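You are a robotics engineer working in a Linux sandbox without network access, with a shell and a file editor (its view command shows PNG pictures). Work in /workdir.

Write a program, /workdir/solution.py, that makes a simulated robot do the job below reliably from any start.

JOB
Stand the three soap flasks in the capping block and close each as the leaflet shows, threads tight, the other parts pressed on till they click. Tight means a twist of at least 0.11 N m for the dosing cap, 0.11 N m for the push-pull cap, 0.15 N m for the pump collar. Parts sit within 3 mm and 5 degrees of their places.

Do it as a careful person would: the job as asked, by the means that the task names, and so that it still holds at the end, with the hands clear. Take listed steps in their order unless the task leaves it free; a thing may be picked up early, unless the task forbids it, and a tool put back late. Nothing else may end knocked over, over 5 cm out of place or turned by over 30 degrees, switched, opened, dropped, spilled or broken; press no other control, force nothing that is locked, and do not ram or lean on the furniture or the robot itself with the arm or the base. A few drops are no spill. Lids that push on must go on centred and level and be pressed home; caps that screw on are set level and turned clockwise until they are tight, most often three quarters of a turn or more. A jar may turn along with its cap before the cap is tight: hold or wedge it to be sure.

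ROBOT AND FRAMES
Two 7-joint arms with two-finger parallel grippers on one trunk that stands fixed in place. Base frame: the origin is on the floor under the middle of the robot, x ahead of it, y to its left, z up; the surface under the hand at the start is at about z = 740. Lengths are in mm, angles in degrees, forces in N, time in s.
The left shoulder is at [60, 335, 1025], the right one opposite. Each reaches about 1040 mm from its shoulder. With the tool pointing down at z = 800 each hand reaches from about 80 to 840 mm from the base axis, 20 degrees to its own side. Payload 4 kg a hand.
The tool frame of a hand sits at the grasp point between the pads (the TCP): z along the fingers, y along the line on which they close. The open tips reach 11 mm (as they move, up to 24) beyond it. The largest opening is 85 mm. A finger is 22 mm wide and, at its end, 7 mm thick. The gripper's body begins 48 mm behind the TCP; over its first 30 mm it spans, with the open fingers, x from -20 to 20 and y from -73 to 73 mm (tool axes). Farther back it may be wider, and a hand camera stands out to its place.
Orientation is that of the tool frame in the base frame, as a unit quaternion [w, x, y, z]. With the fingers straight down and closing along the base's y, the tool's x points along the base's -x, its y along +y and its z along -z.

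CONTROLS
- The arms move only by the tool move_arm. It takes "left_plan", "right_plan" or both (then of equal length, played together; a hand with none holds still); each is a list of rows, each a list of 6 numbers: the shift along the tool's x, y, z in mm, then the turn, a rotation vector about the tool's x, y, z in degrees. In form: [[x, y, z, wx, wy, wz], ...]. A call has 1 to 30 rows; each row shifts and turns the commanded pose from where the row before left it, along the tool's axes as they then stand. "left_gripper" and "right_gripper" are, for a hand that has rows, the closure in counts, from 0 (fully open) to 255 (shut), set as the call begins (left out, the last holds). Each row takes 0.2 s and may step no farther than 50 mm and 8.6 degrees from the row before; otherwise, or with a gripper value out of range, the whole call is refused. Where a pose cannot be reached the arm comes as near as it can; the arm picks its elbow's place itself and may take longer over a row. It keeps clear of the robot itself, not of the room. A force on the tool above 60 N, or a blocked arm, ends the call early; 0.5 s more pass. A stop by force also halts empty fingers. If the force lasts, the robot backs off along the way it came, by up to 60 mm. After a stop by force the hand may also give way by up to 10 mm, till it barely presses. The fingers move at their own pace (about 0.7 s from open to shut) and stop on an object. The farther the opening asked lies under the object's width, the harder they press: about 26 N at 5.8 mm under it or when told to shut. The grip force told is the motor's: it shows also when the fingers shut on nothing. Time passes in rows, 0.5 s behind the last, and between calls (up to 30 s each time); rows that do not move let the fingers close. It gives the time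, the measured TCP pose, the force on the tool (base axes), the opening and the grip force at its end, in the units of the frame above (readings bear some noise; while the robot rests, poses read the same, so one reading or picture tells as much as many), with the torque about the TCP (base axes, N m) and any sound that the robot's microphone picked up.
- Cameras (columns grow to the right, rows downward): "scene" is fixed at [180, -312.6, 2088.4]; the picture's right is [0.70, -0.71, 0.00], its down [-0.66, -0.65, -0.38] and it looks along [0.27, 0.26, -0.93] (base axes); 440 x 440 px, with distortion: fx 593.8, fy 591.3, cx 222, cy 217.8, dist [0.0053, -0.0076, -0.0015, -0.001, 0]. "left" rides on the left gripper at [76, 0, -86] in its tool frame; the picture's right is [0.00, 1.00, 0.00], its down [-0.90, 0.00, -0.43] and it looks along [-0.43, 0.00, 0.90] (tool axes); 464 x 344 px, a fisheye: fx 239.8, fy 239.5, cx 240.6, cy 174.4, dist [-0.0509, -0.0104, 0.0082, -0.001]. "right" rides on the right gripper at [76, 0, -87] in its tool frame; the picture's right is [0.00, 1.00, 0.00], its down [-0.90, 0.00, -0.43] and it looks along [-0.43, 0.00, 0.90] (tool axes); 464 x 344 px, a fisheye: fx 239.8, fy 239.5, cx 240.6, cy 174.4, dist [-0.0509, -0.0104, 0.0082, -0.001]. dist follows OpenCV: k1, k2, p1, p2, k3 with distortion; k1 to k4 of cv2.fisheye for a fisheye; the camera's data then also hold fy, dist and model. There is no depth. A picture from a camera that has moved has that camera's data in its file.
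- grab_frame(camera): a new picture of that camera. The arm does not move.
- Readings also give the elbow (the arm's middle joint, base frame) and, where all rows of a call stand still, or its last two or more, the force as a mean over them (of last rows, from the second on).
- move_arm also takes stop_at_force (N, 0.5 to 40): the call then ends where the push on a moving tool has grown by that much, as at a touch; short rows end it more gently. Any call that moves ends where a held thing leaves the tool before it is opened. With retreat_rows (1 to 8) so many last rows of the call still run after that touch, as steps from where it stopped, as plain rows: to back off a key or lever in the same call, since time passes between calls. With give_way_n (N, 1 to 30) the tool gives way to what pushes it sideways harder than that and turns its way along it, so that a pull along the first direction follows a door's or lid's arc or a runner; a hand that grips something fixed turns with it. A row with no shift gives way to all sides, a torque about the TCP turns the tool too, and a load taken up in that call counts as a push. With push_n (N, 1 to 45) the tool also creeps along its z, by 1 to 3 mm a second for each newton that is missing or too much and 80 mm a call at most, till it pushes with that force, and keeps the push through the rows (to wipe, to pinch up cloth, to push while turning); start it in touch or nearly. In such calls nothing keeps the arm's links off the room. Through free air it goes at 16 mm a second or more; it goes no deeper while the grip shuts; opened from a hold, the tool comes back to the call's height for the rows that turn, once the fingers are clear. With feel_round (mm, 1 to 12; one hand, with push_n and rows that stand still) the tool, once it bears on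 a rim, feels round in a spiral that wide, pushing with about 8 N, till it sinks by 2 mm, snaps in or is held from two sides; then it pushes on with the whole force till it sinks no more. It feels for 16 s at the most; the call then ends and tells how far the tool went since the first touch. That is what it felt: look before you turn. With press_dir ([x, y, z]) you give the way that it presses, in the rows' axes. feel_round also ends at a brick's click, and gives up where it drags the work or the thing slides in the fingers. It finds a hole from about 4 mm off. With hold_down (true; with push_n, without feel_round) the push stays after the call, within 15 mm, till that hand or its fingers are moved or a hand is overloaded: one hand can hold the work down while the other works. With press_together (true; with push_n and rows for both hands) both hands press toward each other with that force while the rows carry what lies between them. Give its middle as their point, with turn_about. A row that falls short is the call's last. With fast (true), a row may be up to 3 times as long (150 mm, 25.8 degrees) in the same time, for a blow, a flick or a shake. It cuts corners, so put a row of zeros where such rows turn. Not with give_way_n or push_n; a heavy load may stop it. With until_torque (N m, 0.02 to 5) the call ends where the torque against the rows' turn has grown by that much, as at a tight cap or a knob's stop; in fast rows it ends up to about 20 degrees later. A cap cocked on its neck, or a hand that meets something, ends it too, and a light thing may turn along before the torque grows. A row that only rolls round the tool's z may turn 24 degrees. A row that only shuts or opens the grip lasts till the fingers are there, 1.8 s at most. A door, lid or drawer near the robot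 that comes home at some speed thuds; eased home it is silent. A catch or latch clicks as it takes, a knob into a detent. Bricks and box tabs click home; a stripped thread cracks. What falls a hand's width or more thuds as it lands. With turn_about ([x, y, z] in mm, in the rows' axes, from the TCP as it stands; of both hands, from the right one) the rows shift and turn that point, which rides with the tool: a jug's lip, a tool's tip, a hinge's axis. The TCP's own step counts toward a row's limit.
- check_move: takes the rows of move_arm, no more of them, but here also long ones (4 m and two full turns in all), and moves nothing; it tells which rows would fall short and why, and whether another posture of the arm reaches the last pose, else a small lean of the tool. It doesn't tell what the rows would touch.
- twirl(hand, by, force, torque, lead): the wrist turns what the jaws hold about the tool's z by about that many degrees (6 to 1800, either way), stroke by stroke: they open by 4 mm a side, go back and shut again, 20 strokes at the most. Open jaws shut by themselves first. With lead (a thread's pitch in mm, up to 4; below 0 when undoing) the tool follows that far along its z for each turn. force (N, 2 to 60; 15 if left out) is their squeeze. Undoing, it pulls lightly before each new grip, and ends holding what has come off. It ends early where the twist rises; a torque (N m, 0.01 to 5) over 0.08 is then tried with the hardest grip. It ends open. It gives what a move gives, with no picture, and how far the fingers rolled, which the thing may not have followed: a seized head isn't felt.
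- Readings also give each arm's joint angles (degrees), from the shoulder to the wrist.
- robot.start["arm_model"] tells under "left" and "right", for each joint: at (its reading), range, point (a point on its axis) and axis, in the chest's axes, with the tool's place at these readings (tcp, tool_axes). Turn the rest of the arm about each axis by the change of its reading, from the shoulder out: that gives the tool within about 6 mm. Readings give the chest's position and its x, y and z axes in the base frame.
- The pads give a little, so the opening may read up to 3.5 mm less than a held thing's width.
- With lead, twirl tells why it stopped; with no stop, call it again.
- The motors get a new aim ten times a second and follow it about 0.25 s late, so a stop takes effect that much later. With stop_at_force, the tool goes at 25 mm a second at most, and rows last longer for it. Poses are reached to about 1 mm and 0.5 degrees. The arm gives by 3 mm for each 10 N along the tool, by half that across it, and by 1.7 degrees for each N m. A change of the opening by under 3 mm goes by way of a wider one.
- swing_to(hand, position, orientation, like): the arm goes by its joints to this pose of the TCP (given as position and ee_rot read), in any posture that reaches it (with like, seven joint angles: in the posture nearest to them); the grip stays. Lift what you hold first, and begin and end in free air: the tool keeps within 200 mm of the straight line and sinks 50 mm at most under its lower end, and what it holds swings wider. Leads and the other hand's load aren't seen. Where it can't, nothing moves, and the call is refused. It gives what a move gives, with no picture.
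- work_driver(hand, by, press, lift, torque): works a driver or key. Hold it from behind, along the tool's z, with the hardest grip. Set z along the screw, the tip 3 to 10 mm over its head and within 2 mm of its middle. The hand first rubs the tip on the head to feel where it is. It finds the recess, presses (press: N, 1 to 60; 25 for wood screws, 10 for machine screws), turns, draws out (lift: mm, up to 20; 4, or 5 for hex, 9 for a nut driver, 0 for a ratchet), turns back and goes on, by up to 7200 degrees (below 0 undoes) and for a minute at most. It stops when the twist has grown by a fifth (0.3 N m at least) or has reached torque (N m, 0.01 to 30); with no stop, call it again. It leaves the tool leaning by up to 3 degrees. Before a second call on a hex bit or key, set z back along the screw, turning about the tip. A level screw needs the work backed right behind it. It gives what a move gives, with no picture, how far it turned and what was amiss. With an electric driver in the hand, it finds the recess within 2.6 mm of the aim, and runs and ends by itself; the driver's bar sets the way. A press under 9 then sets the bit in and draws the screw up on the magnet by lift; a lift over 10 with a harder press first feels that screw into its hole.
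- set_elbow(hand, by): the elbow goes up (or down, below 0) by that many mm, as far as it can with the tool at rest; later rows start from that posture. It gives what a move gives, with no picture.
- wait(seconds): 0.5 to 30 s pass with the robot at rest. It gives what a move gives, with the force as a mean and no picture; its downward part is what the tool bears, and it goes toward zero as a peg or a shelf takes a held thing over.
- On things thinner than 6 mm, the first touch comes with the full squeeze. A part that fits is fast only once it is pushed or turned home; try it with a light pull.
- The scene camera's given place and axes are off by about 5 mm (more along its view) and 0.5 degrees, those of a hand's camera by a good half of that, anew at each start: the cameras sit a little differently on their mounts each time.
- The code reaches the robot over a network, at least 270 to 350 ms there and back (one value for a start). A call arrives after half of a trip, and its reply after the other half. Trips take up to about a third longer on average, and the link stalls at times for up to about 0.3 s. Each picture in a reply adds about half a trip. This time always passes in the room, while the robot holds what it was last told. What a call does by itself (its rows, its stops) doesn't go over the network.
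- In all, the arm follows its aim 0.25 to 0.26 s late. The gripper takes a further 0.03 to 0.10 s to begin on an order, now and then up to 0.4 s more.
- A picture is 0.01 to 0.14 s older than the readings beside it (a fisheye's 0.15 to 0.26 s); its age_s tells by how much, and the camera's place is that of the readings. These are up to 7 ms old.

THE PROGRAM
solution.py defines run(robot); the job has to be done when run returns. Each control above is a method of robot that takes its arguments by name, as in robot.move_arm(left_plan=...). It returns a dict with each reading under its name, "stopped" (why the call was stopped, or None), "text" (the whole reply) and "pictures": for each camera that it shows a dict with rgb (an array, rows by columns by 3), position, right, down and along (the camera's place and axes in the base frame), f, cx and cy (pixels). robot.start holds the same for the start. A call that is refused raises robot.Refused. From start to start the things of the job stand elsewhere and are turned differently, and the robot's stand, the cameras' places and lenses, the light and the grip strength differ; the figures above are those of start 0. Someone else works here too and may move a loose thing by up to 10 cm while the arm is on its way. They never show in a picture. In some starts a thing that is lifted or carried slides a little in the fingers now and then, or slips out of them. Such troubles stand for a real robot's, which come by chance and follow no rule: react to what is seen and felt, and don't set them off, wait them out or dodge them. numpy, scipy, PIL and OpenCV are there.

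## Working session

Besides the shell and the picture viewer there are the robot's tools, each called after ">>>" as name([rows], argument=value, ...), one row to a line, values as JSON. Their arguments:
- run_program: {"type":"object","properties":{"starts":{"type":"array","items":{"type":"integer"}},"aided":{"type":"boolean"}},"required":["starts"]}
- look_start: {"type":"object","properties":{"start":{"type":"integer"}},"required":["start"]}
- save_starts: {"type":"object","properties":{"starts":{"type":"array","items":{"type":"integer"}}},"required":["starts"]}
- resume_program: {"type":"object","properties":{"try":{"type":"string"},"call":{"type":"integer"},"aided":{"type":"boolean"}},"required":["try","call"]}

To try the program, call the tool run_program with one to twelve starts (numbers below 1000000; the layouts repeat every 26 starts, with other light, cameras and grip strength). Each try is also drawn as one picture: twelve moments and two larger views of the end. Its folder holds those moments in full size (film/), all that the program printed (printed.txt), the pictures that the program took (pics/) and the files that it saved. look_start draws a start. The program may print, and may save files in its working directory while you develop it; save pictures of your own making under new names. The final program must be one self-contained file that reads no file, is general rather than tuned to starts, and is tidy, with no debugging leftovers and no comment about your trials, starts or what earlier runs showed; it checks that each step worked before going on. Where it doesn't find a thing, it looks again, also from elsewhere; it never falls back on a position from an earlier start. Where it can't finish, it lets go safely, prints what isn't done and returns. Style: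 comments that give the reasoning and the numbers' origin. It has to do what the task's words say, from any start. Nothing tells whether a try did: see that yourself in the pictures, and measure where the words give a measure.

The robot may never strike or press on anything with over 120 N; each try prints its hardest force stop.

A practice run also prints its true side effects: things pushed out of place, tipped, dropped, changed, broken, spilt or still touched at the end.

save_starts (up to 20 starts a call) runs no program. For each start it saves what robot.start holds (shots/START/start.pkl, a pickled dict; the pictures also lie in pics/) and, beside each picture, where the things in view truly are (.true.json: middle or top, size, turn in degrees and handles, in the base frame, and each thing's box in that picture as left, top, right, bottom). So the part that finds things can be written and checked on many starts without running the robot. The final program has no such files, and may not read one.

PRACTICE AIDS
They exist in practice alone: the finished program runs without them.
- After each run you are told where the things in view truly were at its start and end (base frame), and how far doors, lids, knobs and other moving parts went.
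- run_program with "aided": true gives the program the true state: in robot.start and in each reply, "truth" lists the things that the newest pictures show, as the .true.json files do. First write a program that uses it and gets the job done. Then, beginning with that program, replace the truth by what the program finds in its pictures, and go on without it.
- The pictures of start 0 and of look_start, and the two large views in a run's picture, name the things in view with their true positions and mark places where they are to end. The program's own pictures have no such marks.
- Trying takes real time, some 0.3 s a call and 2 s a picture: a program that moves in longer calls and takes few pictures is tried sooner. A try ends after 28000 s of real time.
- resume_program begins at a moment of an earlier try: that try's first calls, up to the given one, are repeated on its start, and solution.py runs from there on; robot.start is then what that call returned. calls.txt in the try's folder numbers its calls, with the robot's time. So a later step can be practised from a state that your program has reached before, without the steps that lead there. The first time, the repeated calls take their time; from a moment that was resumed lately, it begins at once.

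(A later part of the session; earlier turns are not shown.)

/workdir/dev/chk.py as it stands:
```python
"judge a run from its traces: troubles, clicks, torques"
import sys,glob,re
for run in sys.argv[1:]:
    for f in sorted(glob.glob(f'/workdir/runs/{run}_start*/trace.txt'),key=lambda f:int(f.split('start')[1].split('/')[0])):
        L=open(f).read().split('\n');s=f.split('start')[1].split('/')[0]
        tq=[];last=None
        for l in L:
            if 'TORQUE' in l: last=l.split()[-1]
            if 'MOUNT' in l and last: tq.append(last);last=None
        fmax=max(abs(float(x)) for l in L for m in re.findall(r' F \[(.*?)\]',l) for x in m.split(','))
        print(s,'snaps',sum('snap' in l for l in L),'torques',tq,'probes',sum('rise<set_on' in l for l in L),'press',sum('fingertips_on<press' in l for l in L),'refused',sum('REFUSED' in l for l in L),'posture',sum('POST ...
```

>>> run_program(starts=[200,201,202,203,204,205,206,207,208,209,210,211])

```text
start 200: the program ran to its end; ended at 925 s after 361 calls; force stops 0; side effects: none; picture: runs/038_start200/film.png
truly, at the start (base frame, mm): laundry soap flask middle [560.0, 263.0, 800.0], turned -35.0 degrees; dish soap flask middle [691.0, 344.0, 800.0], turned -132.0 degrees; hand soap flask middle [508.0, 70.0, 800.0], turned -121.0 degrees; pump body middle [751.0, -309.0, 811.0], turned -90.0 degrees; pouring insert middle [728.0, -13.0, 753.0], turned 162.0 degrees; dosing cap middle [688.0, -391.0, 757.0], turned 13.0 degrees; push-pull cap middle [617.0, -344.0, 768.0], turned 60.0 degrees; push-pull nozzle middle [735.0, -63.0, 749.0], turned 179.0 degrees; dust cover middle [505.0, 6.0, 754.0], turned -158.0 degrees; pump collar middle [400.0, -58.0, 749.0], turned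 -60.0 degrees; pump head middle [919.0, -333.0, 752.0], turned 176.0 degrees; closure board middle [683.0, -247.0, 789.0], turned -90.0 degrees
truly, at the end (base frame, mm): laundry soap flask middle [659.0, 134.0, 808.0], turned -90.0 degrees; dish soap flask middle [660.0, 49.0, 808.0], turned -90.0 degrees; hand soap flask middle [660.0, -36.0, 808.0], turned -88.0 degrees; pump body middle [660.0, -36.0, 841.0], turned -55.0 degrees; dosing cap middle [659.0, 134.0, 874.0], turned 85.0 degrees; push-pull cap middle [660.0, 49.0, 871.0], turned -72.0 degrees; dust cover middle [660.0, 49.0, 886.0], turned -153.0 degrees; pump collar middle [660.0, -36.0, 864.0], turned 135.0 degrees; pump head middle [650.0, -35.0, 899.0], turned -92.0 degrees; closure board middle [683.0, -247.0, 789.0], turned -90.0 degrees
[361 t925] The three flasks stand in the block and are closed.

start 201: the program ran to its end; ended at 787 s after 308 calls; force stops 0; side effects: none; picture: runs/038_start201/film.png
truly, at the start (base frame, mm): laundry soap flask middle [546.0, 183.0, 800.0], turned 104.0 degrees; dish soap flask middle [730.0, 175.0, 800.0], turned 48.0 degrees; hand soap flask middle [827.0, 295.0, 800.0], turned 91.0 degrees; pump body middle [751.0, -309.0, 811.0], turned -90.0 degrees; pouring insert middle [524.0, -207.0, 753.0], turned 4.0 degrees; dosing cap middle [496.0, -282.0, 760.0], turned 14.0 degrees; push-pull cap middle [509.0, -146.0, 758.0], turned 93.0 degrees; push-pull nozzle middle [739.0, 108.0, 749.0], turned 56.0 degrees; dust cover middle [864.0, -247.0, 754.0], turned -48.0 degrees; pump collar middle [552.0, -396.0, 749.0], turned 7.0 degrees; pump head middle [648.0, -385.0, 752.0], turned -64.0 degrees; closure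 board middle [683.0, -247.0, 789.0], turned -90.0 degrees
truly, at the end (base frame, mm): laundry soap flask middle [660.0, 134.0, 808.0], turned 90.0 degrees; dish soap flask middle [661.0, 50.0, 808.0], turned -90.0 degrees; hand soap flask middle [660.0, -35.0, 808.0], turned 89.0 degrees; pump body middle [660.0, -35.0, 841.0], turned -75.0 degrees; dosing cap middle [660.0, 134.0, 874.0], turned 26.0 degrees; push-pull cap middle [661.0, 50.0, 871.0], turned -125.0 degrees; push-pull nozzle middle [661.0, 50.0, 885.0], turned 46.0 degrees; dust cover middle [661.0, 50.0, 886.0], turned -26.0 degrees; pump collar middle [660.0, -35.0, 864.0], turned -114.0 degrees; pump head middle [650.0, -35.0, 899.0], turned -89.0 degrees; closure board middle [683.0, -246.0, 789.0], turned -90.0 degrees
[308 t787] The three flasks stand in the block and are closed.

start 202: the program ran to its end; ended at 972 s after 346 calls; force stops 0; side effects: none; picture: runs/038_start202/film.png
truly, at the start (base frame, mm): laundry soap flask middle [472.0, 56.0, 800.0], turned -101.0 degrees; dish soap flask middle [699.0, 246.0, 800.0], turned -124.0 degrees; hand soap flask middle [614.0, 201.0, 800.0], turned -145.0 degrees; pump body middle [701.0, -359.0, 811.0], turned -90.0 degrees; pouring insert middle [514.0, -200.0, 753.0], turned -137.0 degrees; dosing cap middle [388.0, -278.0, 760.0], turned -135.0 degrees; push-pull cap middle [612.0, -339.0, 768.0], turned 123.0 degrees; push-pull nozzle middle [719.0, -124.0, 749.0], turned 135.0 degrees; dust cover middle [695.0, -254.0, 764.0], turned 123.0 degrees; pump collar middle [762.0, -462.0, 749.0], turned -89.0 degrees; pump head middle [700.0, -45.0, 752.0], turned 32.0 degrees; closure board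 middle [633.0, -297.0, 789.0], turned -90.0 degrees
truly, at the end (base frame, mm): laundry soap flask middle [610.0, 85.0, 808.0], turned -90.0 degrees; dish soap flask middle [610.0, 0.0, 808.0], turned -90.0 degrees; hand soap flask middle [610.0, -86.0, 808.0], turned -91.0 degrees; pump body middle [610.0, -86.0, 841.0], turned -61.0 degrees; dosing cap middle [610.0, 85.0, 874.0], turned 43.0 degrees; push-pull cap middle [610.0, 0.0, 871.0], turned 38.0 degrees; push-pull nozzle middle [610.0, 0.0, 885.0], turned 152.0 degrees; dust cover middle [610.0, 0.0, 886.0], turned 151.0 degrees; pump collar middle [610.0, -86.0, 864.0], turned 108.0 degrees; pump head middle [600.0, -86.0, 899.0], turned -89.0 degrees; closure board middle [632.0, -297.0, 789.0], turned -90.0 degrees
[61 t230] green flask: the green flask slid so far that the fingers hold it by another part
[180 t549] push-pull cap: the push-pull cap slipped out of the fingers
[346 t972] The three flasks stand in the block and are closed.

start 203: the program ran to its end; ended at 698 s after 266 calls; force stops 0; side effects: none; picture: runs/038_start203/film.png
truly, at the start (base frame, mm): laundry soap flask middle [553.0, 269.0, 800.0], turned -27.0 degrees; dish soap flask middle [679.0, 290.0, 800.0], turned -129.0 degrees; hand soap flask middle [575.0, 140.0, 800.0], turned -13.0 degrees; pump body middle [814.0, -402.0, 811.0], turned -106.0 degrees; pouring insert middle [575.0, 52.0, 753.0], turned 158.0 degrees; dosing cap middle [440.0, -238.0, 760.0], turned 161.0 degrees; push-pull cap middle [779.0, -245.0, 768.0], turned -154.0 degrees; push-pull nozzle middle [534.0, -287.0, 749.0], turned 75.0 degrees; dust cover middle [697.0, -364.0, 764.0], turned -40.0 degrees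; pump collar middle [543.0, -180.0, 749.0], turned 137.0 degrees; pump head middle [750.0, -128.0, 752.0], turned -149.0 degrees; closure board middle [766.0, -324.0, 789.0], turned -106.0 degrees
truly, at the end (base frame, mm): laundry soap flask middle [660.0, 86.0, 808.0], turned -90.0 degrees; dish soap flask middle [661.0, 1.0, 808.0], turned -90.0 degrees; hand soap flask middle [660.0, -85.0, 808.0], turned 89.0 degrees; pump body middle [660.0, -85.0, 841.0], turned -78.0 degrees; pouring insert middle [660.0, 86.0, 873.0], turned 166.0 degrees; dosing cap middle [660.0, 86.0, 874.0], turned -22.0 degrees; push-pull cap middle [661.0, 1.0, 871.0], turned 66.0 degrees; push-pull nozzle middle [661.0, 1.0, 885.0], turned 107.0 degrees; dust cover middle [661.0, 1.0, 886.0], turned -6.0 degrees; pump collar middle [660.0, -85.0, 864.0], turned -54.0 degrees; pump head middle [651.0, -85.0, 899.0], turned -90.0 degrees
[266 t697] The three flasks stand in the block and are closed.

start 204: the program ran to its end; ended at 864 s after 317 calls; force stops 0; side effects: none; picture: runs/038_start204/film.png
truly, at the start (base frame, mm): laundry soap flask middle [492.0, 119.0, 800.0], turned 29.0 degrees; dish soap flask middle [658.0, 401.0, 800.0], turned 176.0 degrees; hand soap flask middle [533.0, 367.0, 800.0], turned 127.0 degrees; pump body middle [589.0, -229.0, 811.0], turned -99.0 degrees; pouring insert middle [616.0, -323.0, 753.0], turned 79.0 degrees; dosing cap middle [526.0, -224.0, 770.0], turned 63.0 degrees; push-pull cap middle [693.0, -46.0, 758.0], turned -142.0 degrees; push-pull nozzle middle [823.0, -171.0, 749.0], turned 85.0 degrees; dust cover middle [507.0, 38.0, 754.0], turned -154.0 degrees; pump collar middle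 [474.0, -51.0, 759.0], turned -100.0 degrees; pump head middle [456.0, -112.0, 762.0], turned 122.0 degrees; closure board middle [532.0, -156.0, 789.0], turned -99.0 degrees; closure leaflet middle [868.0, 108.0, 873.0], turned -82.0 degrees
truly, at the end (base frame, mm): laundry soap flask middle [610.0, 185.0, 808.0], turned 90.0 degrees; dish soap flask middle [610.0, 99.0, 808.0], turned 90.0 degrees; hand soap flask middle [610.0, 15.0, 808.0], turned 89.0 degrees; pump body middle [610.0, 15.0, 841.0], turned -71.0 degrees; dosing cap middle [610.0, 185.0, 874.0], turned -53.0 degrees; push-pull cap middle [610.0, 99.0, 871.0], turned 126.0 degrees; dust cover middle [610.0, 99.0, 886.0], turned -154.0 degrees; pump collar middle [610.0, 15.0, 864.0], turned 75.0 degrees; pump head middle [600.0, 15.0, 899.0], turned -90.0 degrees; closure board middle [532.0, -157.0, 789.0], turned -99.0 degrees
[100 t289] dosing cap: the dosing cap is not where it was
[317 t864] The three flasks stand in the block and are closed.

start 205: the program ran to its end; ended at 770 s after 315 calls; force stops 0; side effects: none; picture: runs/038_start205/film.png
truly, at the start (base frame, mm): laundry soap flask middle [751.0, 296.0, 800.0], turned -18.0 degrees; dish soap flask middle [494.0, 260.0, 800.0], turned -104.0 degrees; hand soap flask middle [734.0, 216.0, 800.0], turned 121.0 degrees; pump body middle [782.0, -407.0, 811.0], turned -109.0 degrees; pouring insert middle [541.0, -316.0, 753.0], turned 1.0 degrees; dosing cap middle [744.0, -175.0, 757.0], turned 158.0 degrees; push-pull cap middle [526.0, -58.0, 758.0], turned -130.0 degrees; push-pull nozzle middle [759.0, -127.0, 749.0], turned -79.0 degrees; dust cover middle [481.0, -332.0, 754.0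], turned 25.0 degrees; pump collar middle [552.0, -217.0, 749.0], turned -40.0 degrees; pump head middle [656.0, -288.0, 762.0], turned -113.0 degrees; closure board middle [738.0, -326.0, 789.0], turned -109.0 degrees
truly, at the end (base frame, mm): laundry soap flask middle [660.0, 84.0, 808.0], turned -90.0 degrees; dish soap flask middle [660.0, 0.0, 808.0], turned -92.0 degrees; hand soap flask middle [660.0, -86.0, 808.0], turned 89.0 degrees; pump body middle [661.0, -85.0, 841.0], turned -80.0 degrees; dosing cap middle [660.0, 84.0, 874.0], turned -93.0 degrees; push-pull cap middle [660.0, 0.0, 871.0], turned 47.0 degrees; dust cover middle [660.0, 0.0, 886.0], turned 66.0 degrees; pump collar middle [660.0, -86.0, 864.0], turned 169.0 degrees; pump head middle [651.0, -85.0, 899.0], turned -90.0 degrees
[315 t769] The three flasks stand in the block and are closed.

start 206: the program ran to its end; ended at 989 s after 378 calls; force stops 0; side effects: none; picture: runs/038_start206/film.png
truly, at the start (base frame, mm): laundry soap flask middle [630.0, 270.0, 800.0], turned -51.0 degrees; dish soap flask middle [550.0, 288.0, 800.0], turned 68.0 degrees; hand soap flask middle [755.0, 83.0, 800.0], turned 16.0 degrees; pump body middle [751.0, -319.0, 811.0], turned -90.0 degrees; pouring insert middle [545.0, -346.0, 753.0], turned 110.0 degrees; dosing cap middle [677.0, -159.0, 770.0], turned 58.0 degrees; push-pull cap middle [953.0, -258.0, 758.0], turned -79.0 degrees; push-pull nozzle middle [733.0, -70.0, 749.0], turned -29.0 degrees; dust cover middle [687.0, -428.0, 754.0], turned 113.0 degrees; pump collar middle [490.0, -106.0, 749.0], turned -138.0 degrees; pump head middle [755.0, -168.0, 762.0], turned -25.0 degrees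; closure board middle [682.0, -257.0, 789.0], turned -90.0 degrees; closure leaflet middle [919.0, 128.0, 873.0], turned -84.0 degrees
truly, at the end (base frame, mm): laundry soap flask middle [660.0, 136.0, 808.0], turned -90.0 degrees; dish soap flask middle [661.0, 50.0, 808.0], turned 90.0 degrees; hand soap flask middle [661.0, -36.0, 808.0], turned -90.0 degrees; pump body middle [660.0, -36.0, 841.0], turned -60.0 degrees; dosing cap middle [660.0, 136.0, 874.0], turned -102.0 degrees; push-pull cap middle [661.0, 50.0, 871.0], turned -159.0 degrees; push-pull nozzle middle [661.0, 50.0, 885.0], turned -6.0 degrees; dust cover middle [661.0, 50.0, 886.0], turned 117.0 degrees; pump collar middle [661.0, -36.0, 864.0], turned 41.0 degrees; pump head middle [651.0, -36.0, 899.0], turned -89.0 degrees; closure board middle [682.0, -258.0, 789.0], turned -90.0 degrees
[78 t262] blue flask: the blue flask slid so far that the fingers hold it by another part
[378 t989] The three flasks stand in the block and are closed.

start 207: the program ran to its end; ended at 700 s after 294 calls; force stops 0; side effects: none; picture: runs/038_start207/film.png
truly, at the start (base frame, mm): laundry soap flask middle [701.0, 448.0, 800.0], turned -102.0 degrees; dish soap flask middle [550.0, 280.0, 800.0], turned -102.0 degrees; hand soap flask middle [504.0, 359.0, 800.0], turned -152.0 degrees; pump body middle [793.0, -287.0, 811.0], turned -89.0 degrees; pouring insert middle [717.0, -8.0, 753.0], turned -40.0 degrees; dosing cap middle [719.0, -226.0, 770.0], turned 128.0 degrees; push-pull cap middle [555.0, -40.0, 758.0], turned -50.0 degrees; push-pull nozzle middle [652.0, -90.0, 749.0], turned -55.0 degrees; dust cover middle [563.0, 115.0, 754.0],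 turned -136.0 degrees; pump collar middle [585.0, -95.0, 749.0], turned -1.0 degrees; pump head middle [505.0, -250.0, 752.0], turned -52.0 degrees; closure board middle [724.0, -226.0, 789.0], turned -89.0 degrees
truly, at the end (base frame, mm): laundry soap flask middle [660.0, 184.0, 808.0], turned -91.0 degrees; dish soap flask middle [660.0, 100.0, 808.0], turned -90.0 degrees; hand soap flask middle [660.0, 16.0, 808.0], turned 89.0 degrees; pump body middle [660.0, 15.0, 841.0], turned -59.0 degrees; dosing cap middle [660.0, 184.0, 874.0], turned -13.0 degrees; push-pull cap middle [660.0, 100.0, 871.0], turned 97.0 degrees; dust cover middle [660.0, 100.0, 886.0], turned -134.0 degrees; pump collar middle [660.0, 16.0, 864.0], turned -172.0 degrees; pump head middle [651.0, 15.0, 899.0], turned -90.0 degrees
[294 t700] The three flasks stand in the block and are closed.

start 208: the program ran to its end; ended at 664 s after 259 calls; force stops 0; side effects: none; picture: runs/038_start208/film.png
truly, at the start (base frame, mm): laundry soap flask middle [619.0, 311.0, 800.0], turned -8.0 degrees; dish soap flask middle [510.0, 414.0, 800.0], turned -93.0 degrees; hand soap flask middle [706.0, 233.0, 800.0], turned -177.0 degrees; pump body middle [701.0, -259.0, 811.0], turned -90.0 degrees; pouring insert middle [708.0, 84.0, 753.0], turned -89.0 degrees; dosing cap middle [800.0, -216.0, 760.0], turned 60.0 degrees; push-pull cap middle [363.0, -44.0, 758.0], turned -80.0 degrees; push-pull nozzle middle [457.0, 15.0, 749.0], turned -148.0 degrees; dust cover middle [471.0, 100.0, 754.0], turned -159.0 degrees; pump collar middle [591.0, -338.0, 749.0], turned 144.0 degrees; pump head middle [559.0, -267.0, 762.0], turned -105.0 degrees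; closure board middle [633.0, -197.0, 789.0], turned -90.0 degrees
truly, at the end (base frame, mm): laundry soap flask middle [611.0, 186.0, 808.0], turned -90.0 degrees; dish soap flask middle [610.0, 99.0, 808.0], turned -90.0 degrees; hand soap flask middle [611.0, 16.0, 808.0], turned 90.0 degrees; pump body middle [611.0, 16.0, 841.0], turned -45.0 degrees; dosing cap middle [611.0, 186.0, 874.0], turned -111.0 degrees; push-pull cap middle [610.0, 99.0, 871.0], turned 78.0 degrees; dust cover middle [610.0, 99.0, 886.0], turned -164.0 degrees; pump collar middle [611.0, 16.0, 864.0], turned -15.0 degrees; pump head middle [601.0, 16.0, 899.0], turned -90.0 degrees; closure board middle [632.0, -197.0, 789.0], turned -90.0 degrees
[259 t664] The three flasks stand in the block and are closed.

start 209: the program ran to its end; ended at 1311 s after 484 calls; force stops 0; side effects: none; picture: runs/038_start209/film.png
truly, at the start (base frame, mm): laundry soap flask middle [536.0, 127.0, 800.0], turned -78.0 degrees; dish soap flask middle [575.0, 355.0, 800.0], turned 50.0 degrees; hand soap flask middle [666.0, 433.0, 800.0], turned -94.0 degrees; pump body middle [751.0, -259.0, 811.0], turned -90.0 degrees; pouring insert middle [826.0, -198.0, 753.0], turned 120.0 degrees; dosing cap middle [533.0, -300.0, 760.0], turned -23.0 degrees; push-pull cap middle [683.0, -111.0, 768.0], turned -151.0 degrees; push-pull nozzle middle [720.0, -40.0, 749.0], turned -130.0 degrees; dust cover middle [780.0, -329.0, 754.0], turned 174.0 degrees; pump collar middle [537.0, 7.0, 749.0], turned -115.0 degrees; pump head middle [462.0, 62.0, 752.0], turned -125.0 degrees; closure board middle [683.0, -197.0, 789.0], turned -90.0 degrees; closure leaflet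 middle [890.0, 219.0, 873.0], turned -101.0 degrees
truly, at the end (base frame, mm): laundry soap flask middle [660.0, 186.0, 808.0], turned -90.0 degrees; dish soap flask middle [660.0, 99.0, 808.0], turned 90.0 degrees; hand soap flask middle [660.0, 16.0, 808.0], turned -90.0 degrees; pump body middle [660.0, 15.0, 841.0], turned -66.0 degrees; dosing cap middle [660.0, 186.0, 874.0], turned -139.0 degrees; push-pull cap middle [660.0, 99.0, 871.0], turned -14.0 degrees; dust cover middle [660.0, 99.0, 886.0], turned 176.0 degrees; pump collar middle [660.0, 16.0, 864.0], turned 59.0 degrees; pump head middle [650.0, 15.0, 899.0], turned -90.0 degrees
[109 t330] insert: the insert slipped out of the fingers
[299 t829] dust cover: the dust cover is not where it was
[345 t962] dust cover: the dust cover slipped out of the fingers
[484 t1310] The three flasks stand in the block and are closed.

start 210: the program ran to its end; ended at 730 s after 294 calls; force stops 0; side effects: none; picture: runs/038_start210/film.png
truly, at the start (base frame, mm): laundry soap flask middle [758.0, 361.0, 800.0], turned -147.0 degrees; dish soap flask middle [698.0, 189.0, 800.0], turned 116.0 degrees; hand soap flask middle [621.0, 321.0, 800.0], turned -78.0 degrees; pump body middle [701.0, -359.0, 811.0], turned -90.0 degrees; pouring insert middle [491.0, -368.0, 753.0], turned -46.0 degrees; dosing cap middle [699.0, -121.0, 760.0], turned 37.0 degrees; push-pull cap middle [653.0, -484.0, 758.0], turned 162.0 degrees; push-pull nozzle middle [486.0, -297.0, 749.0], turned 99.0 degrees; dust cover middle [466.0, -60.0, 754.0], turned -56.0 degrees; pump collar middle [856.0, -193.0, 749.0], turned 6.0 degrees; pump head middle [606.0, -351.0, 762.0], turned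 104.0 degrees; closure board middle [633.0, -297.0, 789.0], turned -90.0 degrees
truly, at the end (base frame, mm): laundry soap flask middle [610.0, 85.0, 808.0], turned -91.0 degrees; dish soap flask middle [611.0, 0.0, 808.0], turned 90.0 degrees; hand soap flask middle [610.0, -84.0, 808.0], turned -91.0 degrees; pump body middle [610.0, -85.0, 841.0], turned -59.0 degrees; dosing cap middle [610.0, 85.0, 874.0], turned -126.0 degrees; push-pull cap middle [611.0, 0.0, 871.0], turned -77.0 degrees; push-pull nozzle middle [611.0, 0.0, 885.0], turned 134.0 degrees; dust cover middle [611.0, 0.0, 886.0], turned -43.0 degrees; pump collar middle [610.0, -84.0, 864.0], turned 162.0 degrees; pump head middle [601.0, -85.0, 899.0], turned -90.0 degrees; closure board middle [633.0, -297.0, 789.0], turned -90.0 degrees
[294 t730] The three flasks stand in the block and are closed.

start 211: the program ran to its end; ended at 962 s after 367 calls; force stops 0; side effects: none; picture: runs/038_start211/film.png
truly, at the start (base frame, mm): laundry soap flask middle [598.0, 317.0, 800.0], turned 62.0 degrees; dish soap flask middle [606.0, 217.0, 800.0], turned -32.0 degrees; hand soap flask middle [550.0, -37.0, 800.0], turned -91.0 degrees; pump body middle [751.0, -359.0, 811.0], turned -90.0 degrees; pouring insert middle [545.0, -354.0, 753.0], turned -146.0 degrees; dosing cap middle [836.0, -314.0, 757.0], turned 83.0 degrees; push-pull cap middle [649.0, -293.0, 768.0], turned -105.0 degrees; push-pull nozzle middle [601.0, -79.0, 749.0], turned -126.0 degrees; dust cover middle [502.0, -177.0, 754.0], turned 75.0 degrees; pump collar middle [593.0, -475.0, 749.0], turned -101.0 degrees; pump head middle [445.0, -90.0, 752.0], turned 110.0 degrees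; closure leaflet middle [816.0, 69.0, 873.0], turned -88.0 degrees; closure board middle [683.0, -297.0, 789.0], turned -90.0 degrees
truly, at the end (base frame, mm): laundry soap flask middle [661.0, 86.0, 808.0], turned 90.0 degrees; dish soap flask middle [661.0, 0.0, 808.0], turned -90.0 degrees; hand soap flask middle [660.0, -85.0, 808.0], turned -91.0 degrees; pump body middle [660.0, -84.0, 841.0], turned -74.0 degrees; dosing cap middle [661.0, 86.0, 874.0], turned 156.0 degrees; push-pull cap middle [661.0, 0.0, 871.0], turned 119.0 degrees; dust cover middle [661.0, 0.0, 886.0], turned 98.0 degrees; pump collar middle [660.0, -85.0, 864.0], turned 104.0 degrees; pump head middle [650.0, -84.0, 899.0], turned -91.0 degrees; closure board middle [683.0, -297.0, 789.0], turned -90.0 degrees
[277 t704] collar: the collar is not where it was
[367 t962] The three flasks stand in the block and are closed.
```

```bash
cd /workdir; ls runs | grep 038; python dev/chk.py 038; wc -l solution.py; tail -n 22 src/g_job.py
```

```text
038_start200
038_start201
038_start202
038_start203
038_start204
038_start205
038_start206
038_start207
038_start208
038_start209
038_start210
038_start211
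200 snaps 4 torques ['0.20', '0.20', '0.51'] probes 0 press 0 refused 0 posture 0 Fmax 3.8 sounds set()  cpu 120
201 snaps 4 torques ['0.16', '0.20', '0.47'] probes 1 press 0 refused 0 posture 0 Fmax 3.7 sounds set()  cpu 117
202 snaps 4 torques ['0.23', '0.20', '0.61'] probes 0 press 0 refused 0 posture 0 Fmax 2.8 sounds set()  cpu 166
203 snaps 4 torques ['0.20', '0.23', '0.69'] probes 0 press 0 refused 0 posture 0 Fmax 3.5 sounds set()  cpu 106
204 snaps 4 torques ['0.21', '0.19', '0.49'] probes 0 press 0 refused 0 posture 0 Fmax 13.3 sounds set()  cpu 126
205 snaps 4 torques ['0.29', '0.22', '0.44'] probes 0 press 0 refused 0 posture 0 Fmax 12.6 sounds set()  cpu 100
206 snaps 4 torques ['0.16', '0.21', '0.50'] probes 2 press 1 refused 0 posture 0 Fmax 9.2 sounds set()  cpu 136
207 snaps 4 torques ['0.44', '0.22', '0.38'] probes 0 press 0 refused 0 posture 0 Fmax 3.7 sounds set()  cpu 103
208 snaps 4 torques ['0.28', '0.18', '0.32'] probes 0 press 0 refused 0 posture 0 Fmax 3.2 sounds set()  cpu 101
209 snaps 4 torques ['0.17', '0.17', '0.47'] probes 0 press 0 refused 0 posture 1 Fmax 2.7 sounds {'thud'}  cpu 176
210 snaps 4 torques ['0.54', '0.20', '0.48'] probes 3 press 0 refused 0 posture 0 Fmax 3.2 sounds set()  cpu 174
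211 snaps 4 torques ['0.16', '0.23', '0.31'] probes 3 press 0 refused 3 posture 0 Fmax 3.2 sounds set()  cpu 120
2195 solution.py
        """Leave nothing in the fingers and take the hands clear."""
        try:
            self.free_hands()
        except Trouble:
            for arm in self.arms:
                if arm.held:  # lower it on to whatever is under it
                    arm.bear_down(arm.load().bottom - TABLE + 10, 4)
                    self.let_go(arm, arm.opening + 12)
        if self.scene.things:  # before that, the hands are still up where they look from
            for arm in self.arms:
                self.park(arm)


def run(robot):
    job = Job(robot)
    for stage in (job.do, job.withdraw):
        try:
            stage()
        except Exception as trouble:  # whatever has ended the work, the hands are still to be emptied and taken clear
            print(f'Stopped: {trouble}')
    undone = [name for name in ORDER if name not in job.done]
    print(f'Not done: {", ".join(undone)}.' if undone else 'The three flasks stand in the block and are closed.')
```

View /workdir/runs/038_start209/film.png

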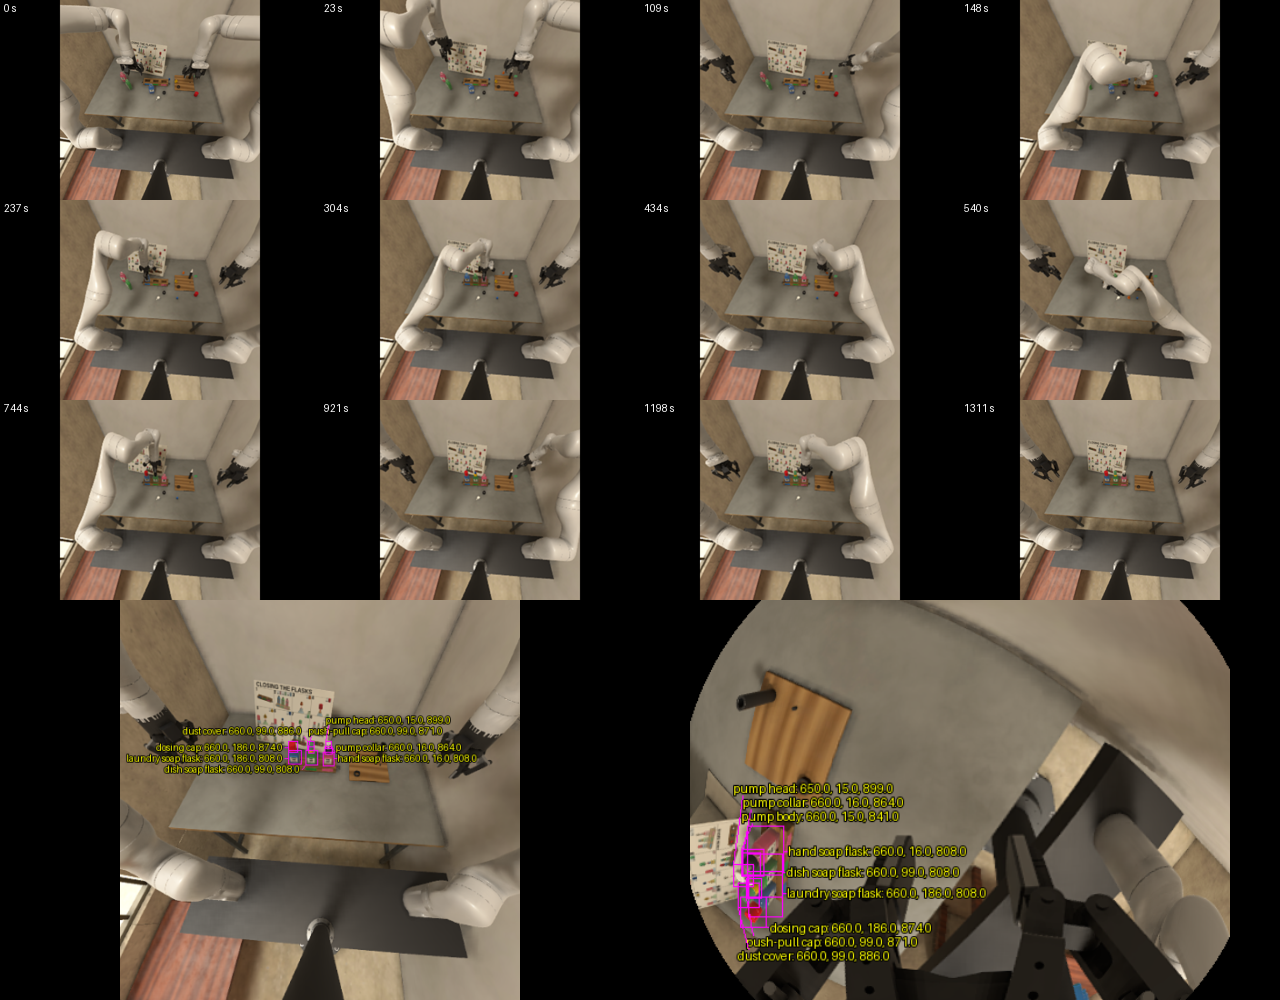

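```bash
cd /workdir; for s in 201 206 210 211; do echo "== $s"; grep -n -B3 'rise<set_on' runs/038_start$s/trace.txt | cut -c1-190 | grep -v '^--' | head -24; done; echo; grep -h -B2 -A2 REFUSED runs/038_start211/trace.txt | cut -c1-260; grep -h POSTURE runs/038_start209/trace.txt | cut -c1-300
```

```text
== 201
280-254 t660  . mo r bear_down<set_on 10 [658.9, -35.3, 900.5] e [ 1.1  0.3 18.8] F [-0.8, -0.4, 0.1] Tz 0.03 w 32.9 28.7  stopped in row 4 (right hand): the force on the tool changed by as 
281-255 t661  . mo r rise<caught 1 [658.4, -35.2, 907.9] e [-0.5  0.1 -0.6] F [-0.4, -0.3, 0.2] Tz 0.03 w 32.9 29.5   
282-256 t663  . wa r weigh<caught 0 [658.6, -35.3, 907.7] e [-0.3  0.  -0.8] F [0.6, 0.2, 0.2] Tz 0.01 w 32.9 28.3   
283:257 t664  . mo r rise<set_on 2 [657.5, -35.1, 940.3] e [-1.4  0.2 -0. ] F [-0.3, 0.2, 0.6] Tz 0.02 w 32.9 29.1   
== 206
221-215 t628  . mo r bear_down<set_on 8 [660.8, 39.6, 895.0] e [ 0.1  0.3 15.4] F [-0.4, 0.1, 1.3] Tz 0.01 w 29.7 26.4  stopped in row 3 (right hand): the force on the tool changed by as muc
222-216 t629  . mo r rise<caught 1 [660.7, 39.3, 903.2] e [-0.1 -0.3  0.2] F [-0.3, 0.0, -0.4] Tz -0.03 w 29.7 25.7   
223-217 t631  . wa r weigh<caught 0 [660.7, 39.4, 903.3] e [-0.1 -0.2  0.3] F [-1.3, -0.5, 1.0] Tz -0.01 w 29.7 26.2   
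224:218 t632  . mo r rise<set_on 1 [660.5, 39.4, 908.6] e [-0.3 -0.2  0.2] F [0.0, -0.2, 0.3] Tz 0.05 w 29.7 25.4   
227-221 t638  . mo r bear_down<set_on 8 [661.9, 39.3, 894.9] e [ 0.2 -0.1 15.3] F [0.0, -0.3, 1.4] Tz 0.02 w 29.7 25.5  stopped in row 4 (right hand): the force on the tool changed by as muc
228-222 t639  . mo r rise<caught 1 [661.7, 39.1, 902.3] e [-0.2 -0.2 -0.6] F [0.7, 0.2, -0.2] Tz 0.01 w 29.7 25.5   
229-223 t641  . wa r weigh<caught 0 [661.6, 39.1, 902.2] e [-0.3 -0.2 -0.7] F [0.4, -0.1, 0.1] Tz 0.01 w 29.7 25.5   
230:224 t642  . mo r rise<set_on 1 [661.4, 39.0, 908.9] e [-0.5 -0.3 -0.3] F [-0.2, 0.5, -0.8] Tz 0.01 w 29.7 26.0   
== 210
163-158 t427  . mo r bear_down<set_on 9 [611.1, -0.0, 894.1] e [ 0.3  0.  16.1] F [-0.3, -0.3, 0.3] Tz 0.0 w 30.0 35.6  stopped in row 4 (right hand): the force on the tool changed by as muc
164-159 t428  . mo r rise<caught 1 [610.5, -0.5, 902.2] e [-0.6 -0.5  0.1] F [0.6, 0.1, -0.3] Tz -0.02 w 30.0 35.8   
165-160 t430  . wa r weigh<caught 0 [610.7, -0.3, 902.1] e [-0.4 -0.3  0. ] F [-0.8, 0.2, -0.4] Tz 0.03 w 30.0 35.5   
166:161 t431  . mo r rise<set_on 1 [610.8, 0.9, 907.1] e [-0.3  0.9  0.2] F [-0.6, -0.2, -1.5] Tz -0.01 w 30.0 35.8   
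169-164 t436  . mo r bear_down<set_on 9 [612.7, 0.2, 894.8] e [ 0.   0.  16.8] F [-0.7, 0.3, -0.1] Tz 0.03 w 30.0 35.5  stopped in row 4 (right hand): the force on the tool changed by as muc
170-165 t437  . mo r rise<caught 1 [612.1, -0.0, 903.1] e [-0.6 -0.2  0.3] F [0.3, -0.9, -0.2] Tz -0.01 w 30.0 35.7   
171-166 t439  . wa r weigh<caught 0 [612.2, 0.1, 903.0] e [-0.5 -0.1  0.2] F [0.4, -0.2, -0.3] Tz 0.0 w 30.0 35.8   
172:167 t440  . mo r rise<set_on 1 [612.4, 0.1, 907.7] e [-0.3 -0.1  1. ] F [0.3, -0.4, -0.4] Tz -0.02 w 30.0 35.8   
175-170 t445  . mo r bear_down<set_on 9 [611.1, 1.5, 894.9] e [ 0.   0.  16.9] F [-0.2, -0.2, -0.3] Tz 0.01 w 30.0 35.2  stopped in row 4 (right hand): the force on the tool changed by as mu
176-171 t446  . mo r rise<caught 1 [610.6, 1.3, 902.7] e [-0.5 -0.2 -0.2] F [-0.1, 0.7, 0.2] Tz 0.03 w 30.0 35.7   
177-172 t448  . wa r weigh<caught 0 [610.8, 1.5, 903.1] e [-0.3  0.   0.2] F [0.7, 0.6, -0.8] Tz -0.01 w 30.0 36.2   
178:173 t449  . mo r rise<set_on 1 [611.0, 1.5, 907.3] e [-0.1  0.   0.1] F [-0.4, 0.9, 0.9] Tz 0.0 w 30.0 36.2   
== 211
252-239 t634  . mo r bear_down<set_on 14 [659.0, -1.0, 922.7] e [ 0.5  0.  27.3] F [-0.8, 0.4, -0.2] Tz 0.0 w 27.7 28.5  stopped in row 4 (right hand): the force on the tool changed by as mu
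253-240 t635  . mo r rise<caught 1 [658.9, -0.2, 931.6] e [-0.1  0.8  0.9] F [0.2, 0.2, 0.1] Tz -0.01 w 27.7 28.9   
254-241 t637  . wa r weigh<caught 0 [658.9, -0.2, 931.2] e [-0.1  0.8  0.5] F [0.9, -1.0, -0.1] Tz 0.03 w 27.7 28.5   
255:242 t638  . mo r rise<set_on 1 [659.2, -0.1, 936.0] e [0.2 0.9 1.5] F [-0.5, 0.0, 0.9] Tz 0.01 w 27.7 29.2   
258-245 t643  . mo r bear_down<set_on 15 [660.3, -0.4, 923.4] e [ 0.1  0.  28. ] F [0.2, 0.4, 1.6] Tz 0.0 w 27.7 28.8  stopped in row 4 (right hand): the force on the tool changed by as much
259-246 t644  . mo r rise<caught 1 [661.1, 0.3, 931.6] e [0.8 0.7 0.2] F [0.1, -0.3, 0.3] Tz 0.01 w 27.7 28.3   
260-247 t646  . wa r weigh<caught 0 [661.1, 0.2, 931.6] e [0.8 0.6 0.2] F [-0.1, 0.6, -0.6] Tz 0.02 w 27.7 29.0   
261:248 t647  . mo r rise<set_on 1 [660.9, 0.1, 935.4] e [0.6 0.5 0.2] F [-0.9, -0.4, 0.6] Tz 0.02 w 27.7 28.2   
264-251 t653  . mo r bear_down<set_on 14 [658.4, 1.1, 923.4] e [-0.8  0.1 28. ] F [1.2, -0.4, 0.6] Tz 0.0 w 27.7 28.5  stopped in row 3 (right hand): the force on the tool changed by as much
265-252 t654  . mo r rise<caught 1 [658.1, 0.3, 931.4] e [-0.3 -0.8  0. ] F [-0.2, -0.4, -1.2] Tz 0.04 w 27.7 28.2   
266-253 t656  . wa r weigh<caught 0 [658.2, 0.2, 931.9] e [-0.2 -0.9  0.5] F [0.2, -1.0, 0.2] Tz -0.03 w 27.7 28.8   
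267:254 t657  . mo r rise<set_on 1 [658.0, 1.2, 936.4] e [-0.4  0.1  1. ] F [-0.9, -0.4, -1.1] Tz -0.03 w 27.7 28.0   

122 t344  . mo r set_opening<grip 1 [510.4, -36.9, 767.8] e [ 0.2 -0.3  0.3] F [0.1, 0.7, -0.5] Tz 0.0 w 35.6 28.7   
123 t346  . mo r rise<pick 3 [507.6, -37.2, 824.3] e [-2.6 -0.6 -0.9] F [0.2, -0.7, 0.7] Tz 0.01 w 35.6 29.8   
124 t346 REFUSED swing_to it found no way there; nothing moved
125 t352  . sw r travel<set_down 0 [418.8, 37.3, 811.6] e [-0.2  0.1  0.3] F [0.6, -0.4, 0.7] Tz 0.03 w 35.6 28.7   
126 t352 REFUSED swing_to it found no way there; nothing moved
127 t356  . sw r travel<set_down 0 [430.5, -13.8, 827.9] e [-0.   0.4  0.6] F [-0.2, 0.4, 0.0] Tz -0.01 w 35.6 29.0   
128 t359  . sw r travel<set_down 0 [507.9, -37.6, 900.3] e [ 0.3 -0.4  0.3] F [1.0, 0.2, -0.6] Tz 0.0 w 35.6 29.1   
129 t359 REFUSED swing_to it found no way there; nothing moved
130 t365  . sw r travel<set_down 0 [560.3, -19.0, 888.8] e [ 0.3  0.2 -0.4] F [1.2, 0.5, 0.3] Tz 0.03 w 35.6 28.7   
131 t370  . sw r travel<set_down 0 [475.3, 9.0, 803.5] e [ 0.2  0.4 -0.1] F [0.9, 0.2, -0.6] Tz 0.0 w 35.6 28.9   
345 t962  . sw r travel<set_down 0 [509.5, -114.4, 928.7] e [-0.6  9.  23.4] F [-0.4, -0.4, -0.5] Tz 0.0 w 0.0 23.9 thud stopped (right hand): the held thing left the tool; the commanded pose is now the measured one ('POSTURE', array([ 27.7,  36.1,  13.3,  83.8, -16.4,  67.3,  -8.4]), [26.4, 33.6, 1
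```

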